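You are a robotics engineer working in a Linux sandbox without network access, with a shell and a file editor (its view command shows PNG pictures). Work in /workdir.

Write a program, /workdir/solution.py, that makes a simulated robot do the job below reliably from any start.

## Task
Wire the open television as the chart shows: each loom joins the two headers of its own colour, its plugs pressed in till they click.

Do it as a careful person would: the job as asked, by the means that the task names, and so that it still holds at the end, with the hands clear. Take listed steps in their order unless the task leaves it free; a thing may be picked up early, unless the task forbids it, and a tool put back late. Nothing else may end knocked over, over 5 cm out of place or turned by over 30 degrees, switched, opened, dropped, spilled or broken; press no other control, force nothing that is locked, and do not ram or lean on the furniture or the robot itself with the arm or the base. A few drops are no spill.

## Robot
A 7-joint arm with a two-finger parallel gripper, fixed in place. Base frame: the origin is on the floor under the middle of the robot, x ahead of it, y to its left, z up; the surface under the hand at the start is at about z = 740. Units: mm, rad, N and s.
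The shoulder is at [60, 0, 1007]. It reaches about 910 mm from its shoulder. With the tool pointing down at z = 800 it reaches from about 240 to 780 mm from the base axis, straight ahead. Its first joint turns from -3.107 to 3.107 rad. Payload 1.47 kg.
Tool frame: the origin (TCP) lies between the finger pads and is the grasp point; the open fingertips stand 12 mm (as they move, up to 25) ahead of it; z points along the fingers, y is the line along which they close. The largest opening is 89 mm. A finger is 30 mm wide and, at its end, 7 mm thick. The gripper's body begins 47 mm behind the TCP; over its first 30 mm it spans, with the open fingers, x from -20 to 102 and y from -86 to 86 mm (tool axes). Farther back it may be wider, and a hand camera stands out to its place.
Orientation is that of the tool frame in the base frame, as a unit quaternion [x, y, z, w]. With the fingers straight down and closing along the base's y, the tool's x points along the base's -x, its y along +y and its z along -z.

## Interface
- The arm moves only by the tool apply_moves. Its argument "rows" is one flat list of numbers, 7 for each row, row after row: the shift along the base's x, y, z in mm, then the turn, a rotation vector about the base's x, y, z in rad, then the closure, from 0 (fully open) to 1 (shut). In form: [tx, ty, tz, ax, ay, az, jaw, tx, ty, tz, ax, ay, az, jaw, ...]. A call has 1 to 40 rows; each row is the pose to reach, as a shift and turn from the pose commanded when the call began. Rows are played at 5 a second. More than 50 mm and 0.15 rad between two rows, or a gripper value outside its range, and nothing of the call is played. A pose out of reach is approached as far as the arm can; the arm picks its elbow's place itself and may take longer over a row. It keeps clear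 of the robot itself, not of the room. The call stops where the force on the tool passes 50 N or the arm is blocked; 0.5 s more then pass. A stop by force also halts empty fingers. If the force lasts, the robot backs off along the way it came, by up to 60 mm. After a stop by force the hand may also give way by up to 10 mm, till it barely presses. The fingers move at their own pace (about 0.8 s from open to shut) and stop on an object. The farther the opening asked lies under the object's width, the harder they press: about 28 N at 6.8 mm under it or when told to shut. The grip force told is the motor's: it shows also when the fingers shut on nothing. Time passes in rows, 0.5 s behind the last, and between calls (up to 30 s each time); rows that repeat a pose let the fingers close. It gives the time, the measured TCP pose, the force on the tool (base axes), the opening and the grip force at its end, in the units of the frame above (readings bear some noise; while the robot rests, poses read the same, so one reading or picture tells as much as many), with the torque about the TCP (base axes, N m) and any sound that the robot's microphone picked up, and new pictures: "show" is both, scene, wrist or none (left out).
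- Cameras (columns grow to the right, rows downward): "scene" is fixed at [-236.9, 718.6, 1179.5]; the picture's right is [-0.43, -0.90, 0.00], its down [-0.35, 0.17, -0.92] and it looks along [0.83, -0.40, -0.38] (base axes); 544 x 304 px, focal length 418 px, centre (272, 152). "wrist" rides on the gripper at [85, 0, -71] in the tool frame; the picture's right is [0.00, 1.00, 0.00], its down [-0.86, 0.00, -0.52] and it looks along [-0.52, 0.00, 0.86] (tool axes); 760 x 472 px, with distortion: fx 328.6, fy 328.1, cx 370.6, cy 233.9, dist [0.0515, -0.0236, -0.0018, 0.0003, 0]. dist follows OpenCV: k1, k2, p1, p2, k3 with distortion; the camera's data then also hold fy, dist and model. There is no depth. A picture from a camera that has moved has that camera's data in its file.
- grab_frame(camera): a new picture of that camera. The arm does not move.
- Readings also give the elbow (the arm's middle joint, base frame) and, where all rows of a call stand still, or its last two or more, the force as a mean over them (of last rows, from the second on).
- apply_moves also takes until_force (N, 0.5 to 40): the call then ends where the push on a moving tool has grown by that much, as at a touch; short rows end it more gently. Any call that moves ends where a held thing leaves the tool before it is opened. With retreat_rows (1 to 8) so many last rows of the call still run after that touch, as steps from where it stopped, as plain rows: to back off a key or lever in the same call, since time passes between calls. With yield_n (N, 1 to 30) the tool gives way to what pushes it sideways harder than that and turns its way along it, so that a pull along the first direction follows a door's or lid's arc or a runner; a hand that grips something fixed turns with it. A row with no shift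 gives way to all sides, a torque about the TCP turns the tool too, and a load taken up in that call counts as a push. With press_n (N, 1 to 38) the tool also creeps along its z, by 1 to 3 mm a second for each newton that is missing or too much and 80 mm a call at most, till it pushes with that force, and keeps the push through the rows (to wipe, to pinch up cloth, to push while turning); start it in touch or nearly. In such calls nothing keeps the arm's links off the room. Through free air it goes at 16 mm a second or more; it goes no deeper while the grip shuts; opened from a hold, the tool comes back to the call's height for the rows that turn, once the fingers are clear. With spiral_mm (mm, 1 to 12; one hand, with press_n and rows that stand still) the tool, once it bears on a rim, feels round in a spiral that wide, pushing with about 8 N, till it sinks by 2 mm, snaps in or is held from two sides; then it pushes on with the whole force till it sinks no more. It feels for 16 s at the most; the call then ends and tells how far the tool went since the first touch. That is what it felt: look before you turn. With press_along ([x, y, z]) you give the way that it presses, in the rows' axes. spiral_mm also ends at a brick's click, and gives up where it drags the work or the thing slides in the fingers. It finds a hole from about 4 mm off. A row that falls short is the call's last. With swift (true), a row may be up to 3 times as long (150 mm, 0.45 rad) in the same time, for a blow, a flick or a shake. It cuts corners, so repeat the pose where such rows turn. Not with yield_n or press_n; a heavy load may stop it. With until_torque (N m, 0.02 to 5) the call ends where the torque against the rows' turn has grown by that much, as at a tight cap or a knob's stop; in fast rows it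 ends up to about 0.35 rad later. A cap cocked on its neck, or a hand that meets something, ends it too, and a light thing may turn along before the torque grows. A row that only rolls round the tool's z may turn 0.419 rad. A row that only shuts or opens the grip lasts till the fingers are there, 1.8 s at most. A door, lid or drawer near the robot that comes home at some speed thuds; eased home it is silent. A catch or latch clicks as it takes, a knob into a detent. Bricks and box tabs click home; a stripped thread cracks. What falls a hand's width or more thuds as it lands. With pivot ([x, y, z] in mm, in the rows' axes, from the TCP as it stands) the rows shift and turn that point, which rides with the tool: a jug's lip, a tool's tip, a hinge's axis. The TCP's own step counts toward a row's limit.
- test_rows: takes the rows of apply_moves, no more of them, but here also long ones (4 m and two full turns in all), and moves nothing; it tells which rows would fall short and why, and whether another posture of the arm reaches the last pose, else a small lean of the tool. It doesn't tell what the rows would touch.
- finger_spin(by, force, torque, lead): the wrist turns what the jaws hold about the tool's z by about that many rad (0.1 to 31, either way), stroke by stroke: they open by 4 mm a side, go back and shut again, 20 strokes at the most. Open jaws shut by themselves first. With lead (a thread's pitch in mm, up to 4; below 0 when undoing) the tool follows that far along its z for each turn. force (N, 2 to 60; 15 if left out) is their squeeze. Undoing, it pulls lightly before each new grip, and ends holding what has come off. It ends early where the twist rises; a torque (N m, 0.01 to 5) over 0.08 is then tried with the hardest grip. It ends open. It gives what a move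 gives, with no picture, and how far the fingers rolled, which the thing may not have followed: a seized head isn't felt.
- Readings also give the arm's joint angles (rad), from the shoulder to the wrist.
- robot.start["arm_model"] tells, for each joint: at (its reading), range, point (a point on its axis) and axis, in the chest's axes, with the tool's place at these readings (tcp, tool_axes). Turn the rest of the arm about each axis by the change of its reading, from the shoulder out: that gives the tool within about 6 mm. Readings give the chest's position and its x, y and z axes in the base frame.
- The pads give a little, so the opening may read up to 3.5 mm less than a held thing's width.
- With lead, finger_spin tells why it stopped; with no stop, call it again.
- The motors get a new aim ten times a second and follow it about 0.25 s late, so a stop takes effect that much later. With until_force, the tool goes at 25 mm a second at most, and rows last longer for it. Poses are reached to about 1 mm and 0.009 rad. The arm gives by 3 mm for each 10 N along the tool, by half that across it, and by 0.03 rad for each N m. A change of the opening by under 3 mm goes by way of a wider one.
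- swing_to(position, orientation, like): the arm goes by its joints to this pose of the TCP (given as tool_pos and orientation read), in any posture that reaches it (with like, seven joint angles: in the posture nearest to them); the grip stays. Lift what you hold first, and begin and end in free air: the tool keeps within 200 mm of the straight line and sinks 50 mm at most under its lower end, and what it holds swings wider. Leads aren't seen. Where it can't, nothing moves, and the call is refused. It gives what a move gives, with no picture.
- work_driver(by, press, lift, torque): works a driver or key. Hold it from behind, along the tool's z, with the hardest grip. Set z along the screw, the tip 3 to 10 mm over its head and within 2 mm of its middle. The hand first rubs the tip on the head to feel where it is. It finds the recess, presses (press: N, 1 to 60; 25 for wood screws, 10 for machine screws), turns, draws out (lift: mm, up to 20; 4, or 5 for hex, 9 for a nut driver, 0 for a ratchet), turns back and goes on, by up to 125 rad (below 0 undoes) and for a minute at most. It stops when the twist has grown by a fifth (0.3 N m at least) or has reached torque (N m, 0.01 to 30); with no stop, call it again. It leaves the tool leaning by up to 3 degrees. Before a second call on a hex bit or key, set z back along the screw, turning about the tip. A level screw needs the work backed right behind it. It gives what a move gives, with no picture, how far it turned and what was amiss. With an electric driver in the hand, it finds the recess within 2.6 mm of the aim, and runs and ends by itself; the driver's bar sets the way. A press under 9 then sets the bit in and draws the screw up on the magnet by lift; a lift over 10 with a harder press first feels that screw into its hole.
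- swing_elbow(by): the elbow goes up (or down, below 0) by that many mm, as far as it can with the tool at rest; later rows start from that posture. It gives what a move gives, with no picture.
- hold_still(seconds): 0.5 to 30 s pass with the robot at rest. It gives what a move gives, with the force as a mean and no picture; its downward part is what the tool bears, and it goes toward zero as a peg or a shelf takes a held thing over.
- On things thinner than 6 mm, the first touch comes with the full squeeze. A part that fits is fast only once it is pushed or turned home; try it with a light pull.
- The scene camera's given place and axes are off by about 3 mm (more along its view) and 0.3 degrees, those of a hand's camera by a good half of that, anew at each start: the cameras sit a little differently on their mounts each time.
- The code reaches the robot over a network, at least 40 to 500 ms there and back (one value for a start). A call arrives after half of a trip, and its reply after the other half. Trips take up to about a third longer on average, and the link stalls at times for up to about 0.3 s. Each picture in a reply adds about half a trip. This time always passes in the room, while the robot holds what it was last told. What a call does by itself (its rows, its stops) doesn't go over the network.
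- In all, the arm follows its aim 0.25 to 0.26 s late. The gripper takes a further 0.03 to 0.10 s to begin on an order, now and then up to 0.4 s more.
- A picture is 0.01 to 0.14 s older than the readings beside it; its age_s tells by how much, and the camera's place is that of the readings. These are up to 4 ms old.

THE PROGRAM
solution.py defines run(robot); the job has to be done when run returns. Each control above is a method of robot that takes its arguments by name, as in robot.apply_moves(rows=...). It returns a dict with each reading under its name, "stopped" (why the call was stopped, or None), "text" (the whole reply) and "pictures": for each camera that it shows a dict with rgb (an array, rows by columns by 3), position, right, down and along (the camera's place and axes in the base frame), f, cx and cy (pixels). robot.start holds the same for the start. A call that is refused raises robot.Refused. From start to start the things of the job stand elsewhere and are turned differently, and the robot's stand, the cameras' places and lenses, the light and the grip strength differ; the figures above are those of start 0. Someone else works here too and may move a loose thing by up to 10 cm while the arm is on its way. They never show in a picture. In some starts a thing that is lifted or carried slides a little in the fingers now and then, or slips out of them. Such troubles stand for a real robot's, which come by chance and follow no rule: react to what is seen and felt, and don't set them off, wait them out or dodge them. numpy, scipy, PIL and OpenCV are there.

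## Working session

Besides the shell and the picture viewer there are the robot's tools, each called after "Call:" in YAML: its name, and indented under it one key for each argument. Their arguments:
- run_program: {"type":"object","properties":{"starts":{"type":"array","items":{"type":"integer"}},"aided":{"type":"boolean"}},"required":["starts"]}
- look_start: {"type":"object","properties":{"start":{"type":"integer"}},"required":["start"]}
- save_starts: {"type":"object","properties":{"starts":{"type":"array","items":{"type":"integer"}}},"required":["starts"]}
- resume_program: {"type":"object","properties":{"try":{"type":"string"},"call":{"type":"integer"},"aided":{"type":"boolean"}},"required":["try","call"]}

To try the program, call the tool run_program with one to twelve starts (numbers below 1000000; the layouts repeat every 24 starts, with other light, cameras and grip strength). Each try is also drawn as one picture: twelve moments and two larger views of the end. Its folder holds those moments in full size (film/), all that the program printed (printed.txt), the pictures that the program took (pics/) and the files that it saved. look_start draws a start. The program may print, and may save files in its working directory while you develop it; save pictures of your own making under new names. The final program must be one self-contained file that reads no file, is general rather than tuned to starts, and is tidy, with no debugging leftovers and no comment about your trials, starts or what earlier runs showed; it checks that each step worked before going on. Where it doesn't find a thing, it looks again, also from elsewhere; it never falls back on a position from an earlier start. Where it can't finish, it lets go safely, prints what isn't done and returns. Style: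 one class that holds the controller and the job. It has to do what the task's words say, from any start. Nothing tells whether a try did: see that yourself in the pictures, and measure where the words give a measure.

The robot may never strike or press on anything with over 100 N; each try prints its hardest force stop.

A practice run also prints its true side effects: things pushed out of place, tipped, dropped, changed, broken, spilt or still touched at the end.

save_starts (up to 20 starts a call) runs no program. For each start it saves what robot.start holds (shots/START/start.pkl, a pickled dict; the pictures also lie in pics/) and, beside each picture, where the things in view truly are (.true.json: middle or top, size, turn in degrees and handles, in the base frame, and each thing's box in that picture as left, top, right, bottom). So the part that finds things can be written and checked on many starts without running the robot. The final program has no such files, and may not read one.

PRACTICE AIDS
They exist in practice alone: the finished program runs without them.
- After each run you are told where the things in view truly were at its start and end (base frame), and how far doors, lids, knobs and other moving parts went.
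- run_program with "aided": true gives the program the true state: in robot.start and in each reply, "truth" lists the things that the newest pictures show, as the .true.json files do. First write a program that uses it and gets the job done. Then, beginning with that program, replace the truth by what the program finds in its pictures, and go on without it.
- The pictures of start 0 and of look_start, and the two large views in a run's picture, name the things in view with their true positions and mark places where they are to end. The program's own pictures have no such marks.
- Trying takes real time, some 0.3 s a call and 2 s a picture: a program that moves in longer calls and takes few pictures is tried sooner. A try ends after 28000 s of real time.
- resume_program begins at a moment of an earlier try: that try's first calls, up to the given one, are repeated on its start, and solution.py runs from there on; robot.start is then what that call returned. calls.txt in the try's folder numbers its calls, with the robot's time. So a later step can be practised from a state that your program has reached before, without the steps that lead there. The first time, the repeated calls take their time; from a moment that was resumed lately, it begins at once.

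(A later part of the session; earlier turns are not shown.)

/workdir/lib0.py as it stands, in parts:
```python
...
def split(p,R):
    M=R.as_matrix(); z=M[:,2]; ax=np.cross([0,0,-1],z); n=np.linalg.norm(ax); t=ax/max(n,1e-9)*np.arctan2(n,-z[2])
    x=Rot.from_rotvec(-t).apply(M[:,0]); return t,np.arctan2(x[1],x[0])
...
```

```bash
cd /workdir; wc -c runs/032_*/printed.txt; C=yellow N=6 ./py chk2.py runs/032_start442; cp v/a.png v/y.png; C=red N=6 ./py chk2.py runs/032_start445; cp v/a.png v/r.png; N=6 ./py chk.py runs/032_*; cat > ends.py <<'E'
import cv2,glob,sys,numpy as np
ims=[]
for r in sorted(glob.glob(sys.argv[1])):
    im=cv2.imread(r+'/film.png')[600:,640:]
    cv2.putText(im,r.split('start')[1],(4,24),0,.8,(0,0,255),2); ims.append(im)
cv2.imwrite('v/ends.png',np.vstack([np.hstack(ims[i:i+2]) for i in range(0,len(ims),2)]))
cv2.imwrite('v/yr.png',np.vstack([cv2.imread('v/y.png'),cv2.imread('v/r.png')]))
E
./py ends.py 'runs/032_*'
```

```text
0 runs/032_start433/printed.txt
0 runs/032_start435/printed.txt
0 runs/032_start436/printed.txt
0 runs/032_start438/printed.txt
0 runs/032_start440/printed.txt
0 runs/032_start442/printed.txt
0 runs/032_start445/printed.txt
0 runs/032_start447/printed.txt
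0 total
runs/032_start442 True tv moved 1.0 others dz med 0.1 sd 0.3 n8 orange [([0.5, -0.2, 0.1], 0.61), ([0.4, 0.6, 0.1], 0.23)]
runs/032_start445 True tv moved 1.6 others dz med 0.4 sd 0.2 n7 orange [([-0.7, -0.4, 0.1], 0.51), ([-0.1, -0.7, 0.4], 0.51)]
runs/032_start433 True tv moved 1.1 others dz med -0.0 sd 0.2 n8 orange [([0.6, 0.9, 0.1], 0.48), ([0.7, -0.9, -0.6], 0.47)]
runs/032_start435 True tv moved 1.0 others dz med 0.3 sd 0.4 n8 orange [([-0.0, -0.5, -0.3], 0.47), ([0.6, -0.6, -0.2], 0.35)]
runs/032_start436 True tv moved 1.0 others dz med 0.2 sd 0.2 n9 orange [([0.3, 0.5, 0.5], 0.46), ([0.1, 0.2, -0.4], 0.48)]
runs/032_start438 True tv moved 0.7 others dz med 0.4 sd 0.4 n8 orange [([0.2, -1.0, 0.3], 0.51), ([-0.2, 0.2, 0.0], 0.42)]
runs/032_start440 True tv moved 1.1 others dz med -0.2 sd 0.1 n6 orange [([0.4, -0.0, -0.4], 0.46), ([0.3, -0.2, -0.3], 0.36)]
runs/032_start442 True tv moved 1.0 others dz med 0.1 sd 0.3 n8 orange [([0.8, -0.2, -0.5], 0.54), ([0.2, -0.4, -0.2], 0.44)]
runs/032_start445 True tv moved 1.6 others dz med 0.4 sd 0.2 n7 orange [([-0.2, -0.5, 0.1], 0.57), ([0.0, -0.5, 0.2], 0.51)]
runs/032_start447 True tv moved 1.0 others dz med -0.1 sd 0.3 n6 orange [([0.0, -0.4, -0.5], 0.39), ([0.2, -0.9, -0.9], 0.4)]
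```

View /workdir/v/a.png

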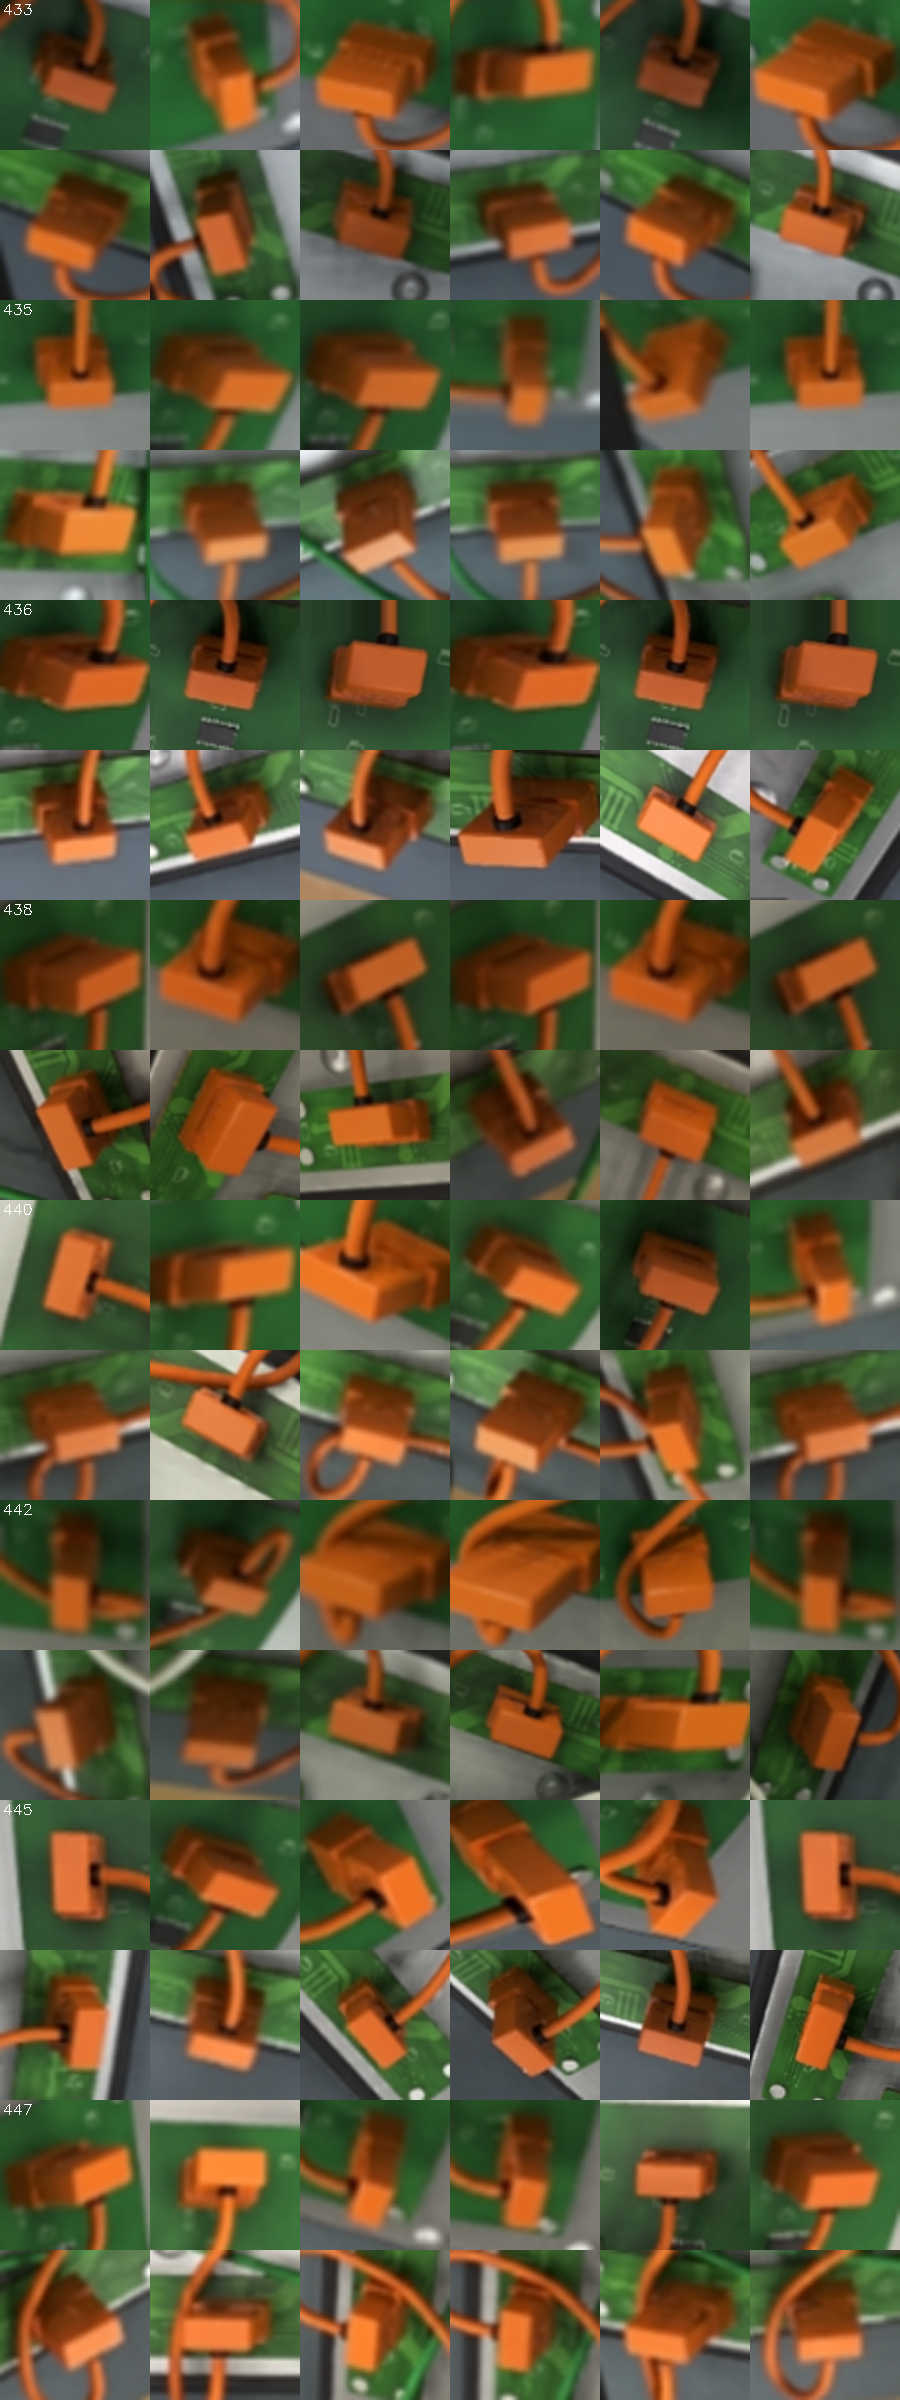

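View /workdir/v/ends.png

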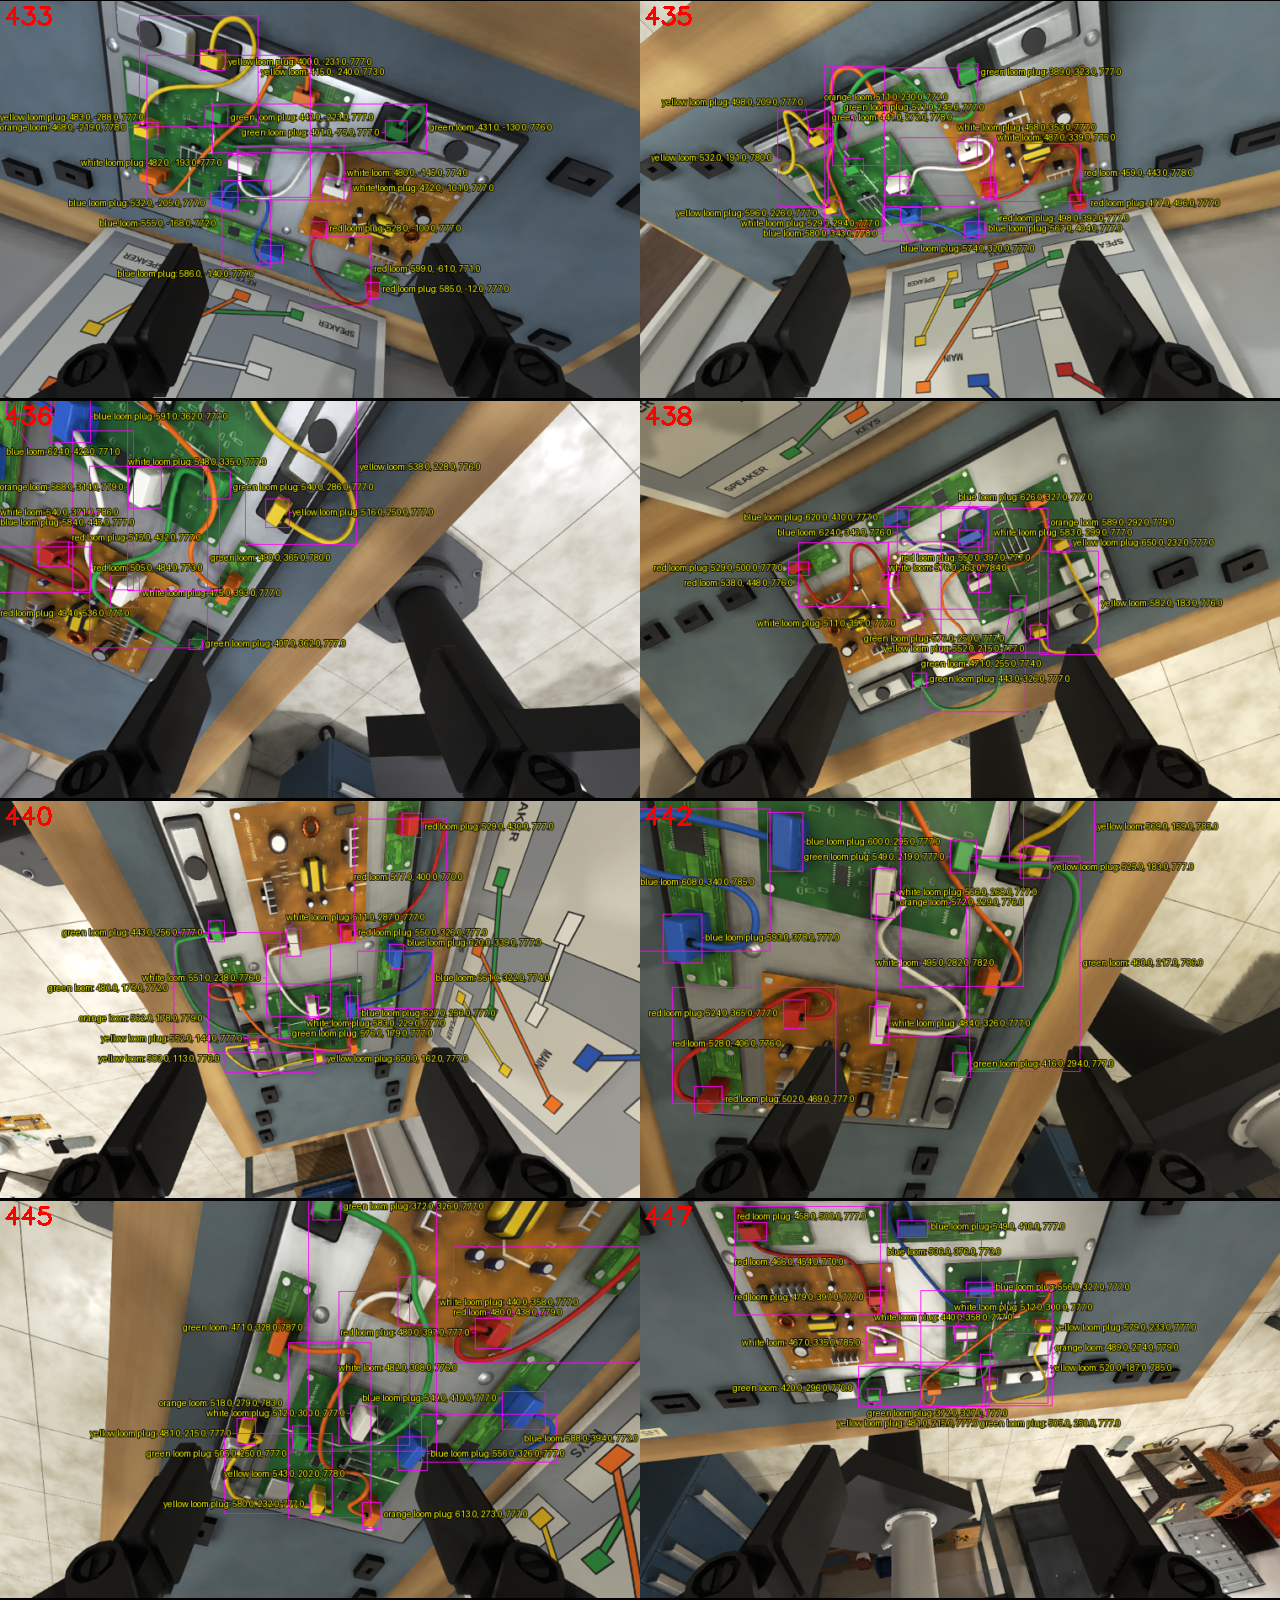

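View /workdir/v/yr.png

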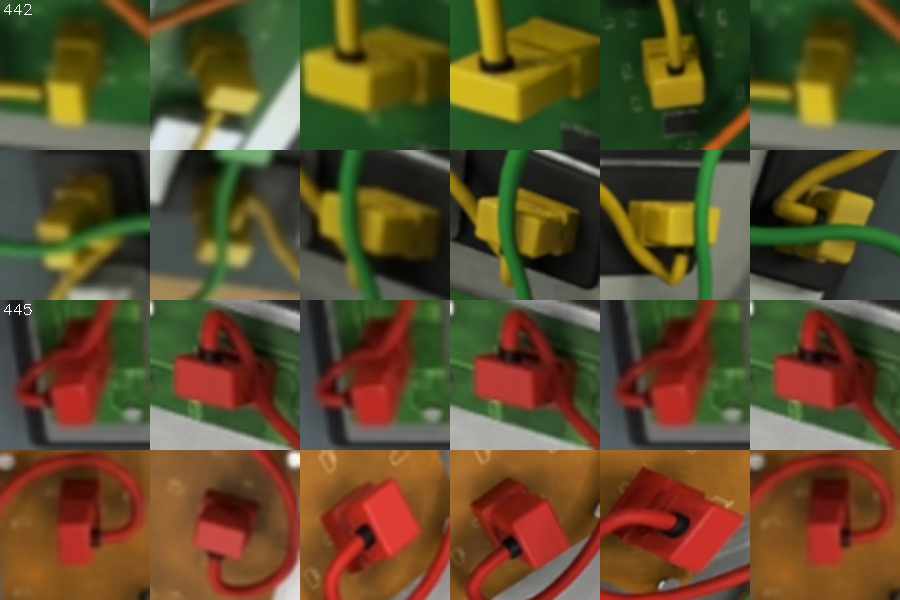

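```bash
cd /workdir && md5sum solution.py runs/031_start400/solution.py runs/032_start447/solution.py; grep -n "^import\|^from\|^class \|^def run" solution.py; grep -nE "open\(|pickle|imwrite|imread|truth|np\.(load|save)|TODO|debug|trial|earlier run|start [0-9]" solution.py; grep -n "print(" solution.py; sed -n 1,25p solution.py
```

```text
85dd724bca910aa11c5604e0ad760fdf  solution.py
85dd724bca910aa11c5604e0ad760fdf  runs/031_start400/solution.py
85dd724bca910aa11c5604e0ad760fdf  runs/032_start447/solution.py
8:import itertools
9:from collections import Counter
10:from types import SimpleNamespace
12:import cv2
13:import numpy as np
14:from scipy import ndimage
15:from scipy.optimize import least_squares
16:from scipy.spatial import cKDTree
17:from scipy.spatial.transform import Rotation
841:class TelevisionWirer:
1723:def run(robot):
314:        trials = best + grid(*[np.linspace(-span, span, 13)] * 3)
315:        frames, score = pose(about("z", trials[:, 2] / 800), trials * (1, 1, 0)), 0
321:        best = trials[score.argmax()]
538:        trials = poses[:, None] @ pose(rot(steps[..., 3:] / 7), steps[..., :3])
539:        scores = score(trials.reshape(-1, 4, 4)).reshape(len(poses), brood)
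1457:            trials = pose(rot(np.outer(ways[:, 0], axis) + np.outer(ways[:, 1], (1, 0, 0))),
1459:            good = self.reachable(trials, 2) & (clearance(self.relief, trials, hand_points(0)[-24:]) > 5)
1460:            out.append(trials[good.argmax()])
1706:            print("A move was refused:", refusal)
1718:            print("The television was not found.")
1720:            print(f"Not done: {2 - len(self.seated[colour])} of the {colour} loom's plugs not seated.")
"""Wire the open television: plug each loom into the two headers of its own colour.

Lengths are in mm, angles in rad and poses are 4 x 4 matrices. Once the television is found, all is
told in the bench frame: its origin is on the table under the middle of the set, x runs along the
set's long side, y points to the chart and z up. In a plug's frame x runs along its width, the lead
leaves along y and the nose points along -z.
"""
import itertools
from collections import Counter
from types import SimpleNamespace

import cv2
import numpy as np
from scipy import ndimage
from scipy.optimize import least_squares
from scipy.spatial import cKDTree
from scipy.spatial.transform import Rotation

# The parts.
WIDTH = {"yellow": 14, "blue": 24, "white": 24, "orange": 18, "green": 14, "red": 14}
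HEADERS = {
    "yellow": ((135, -12), (78, -94)),
    "blue": ((-12, 92), (52, 38)),
    "white": ((-52, -22), (40, -12)),
    "orange": ((130, 40), (0, -92)),
```

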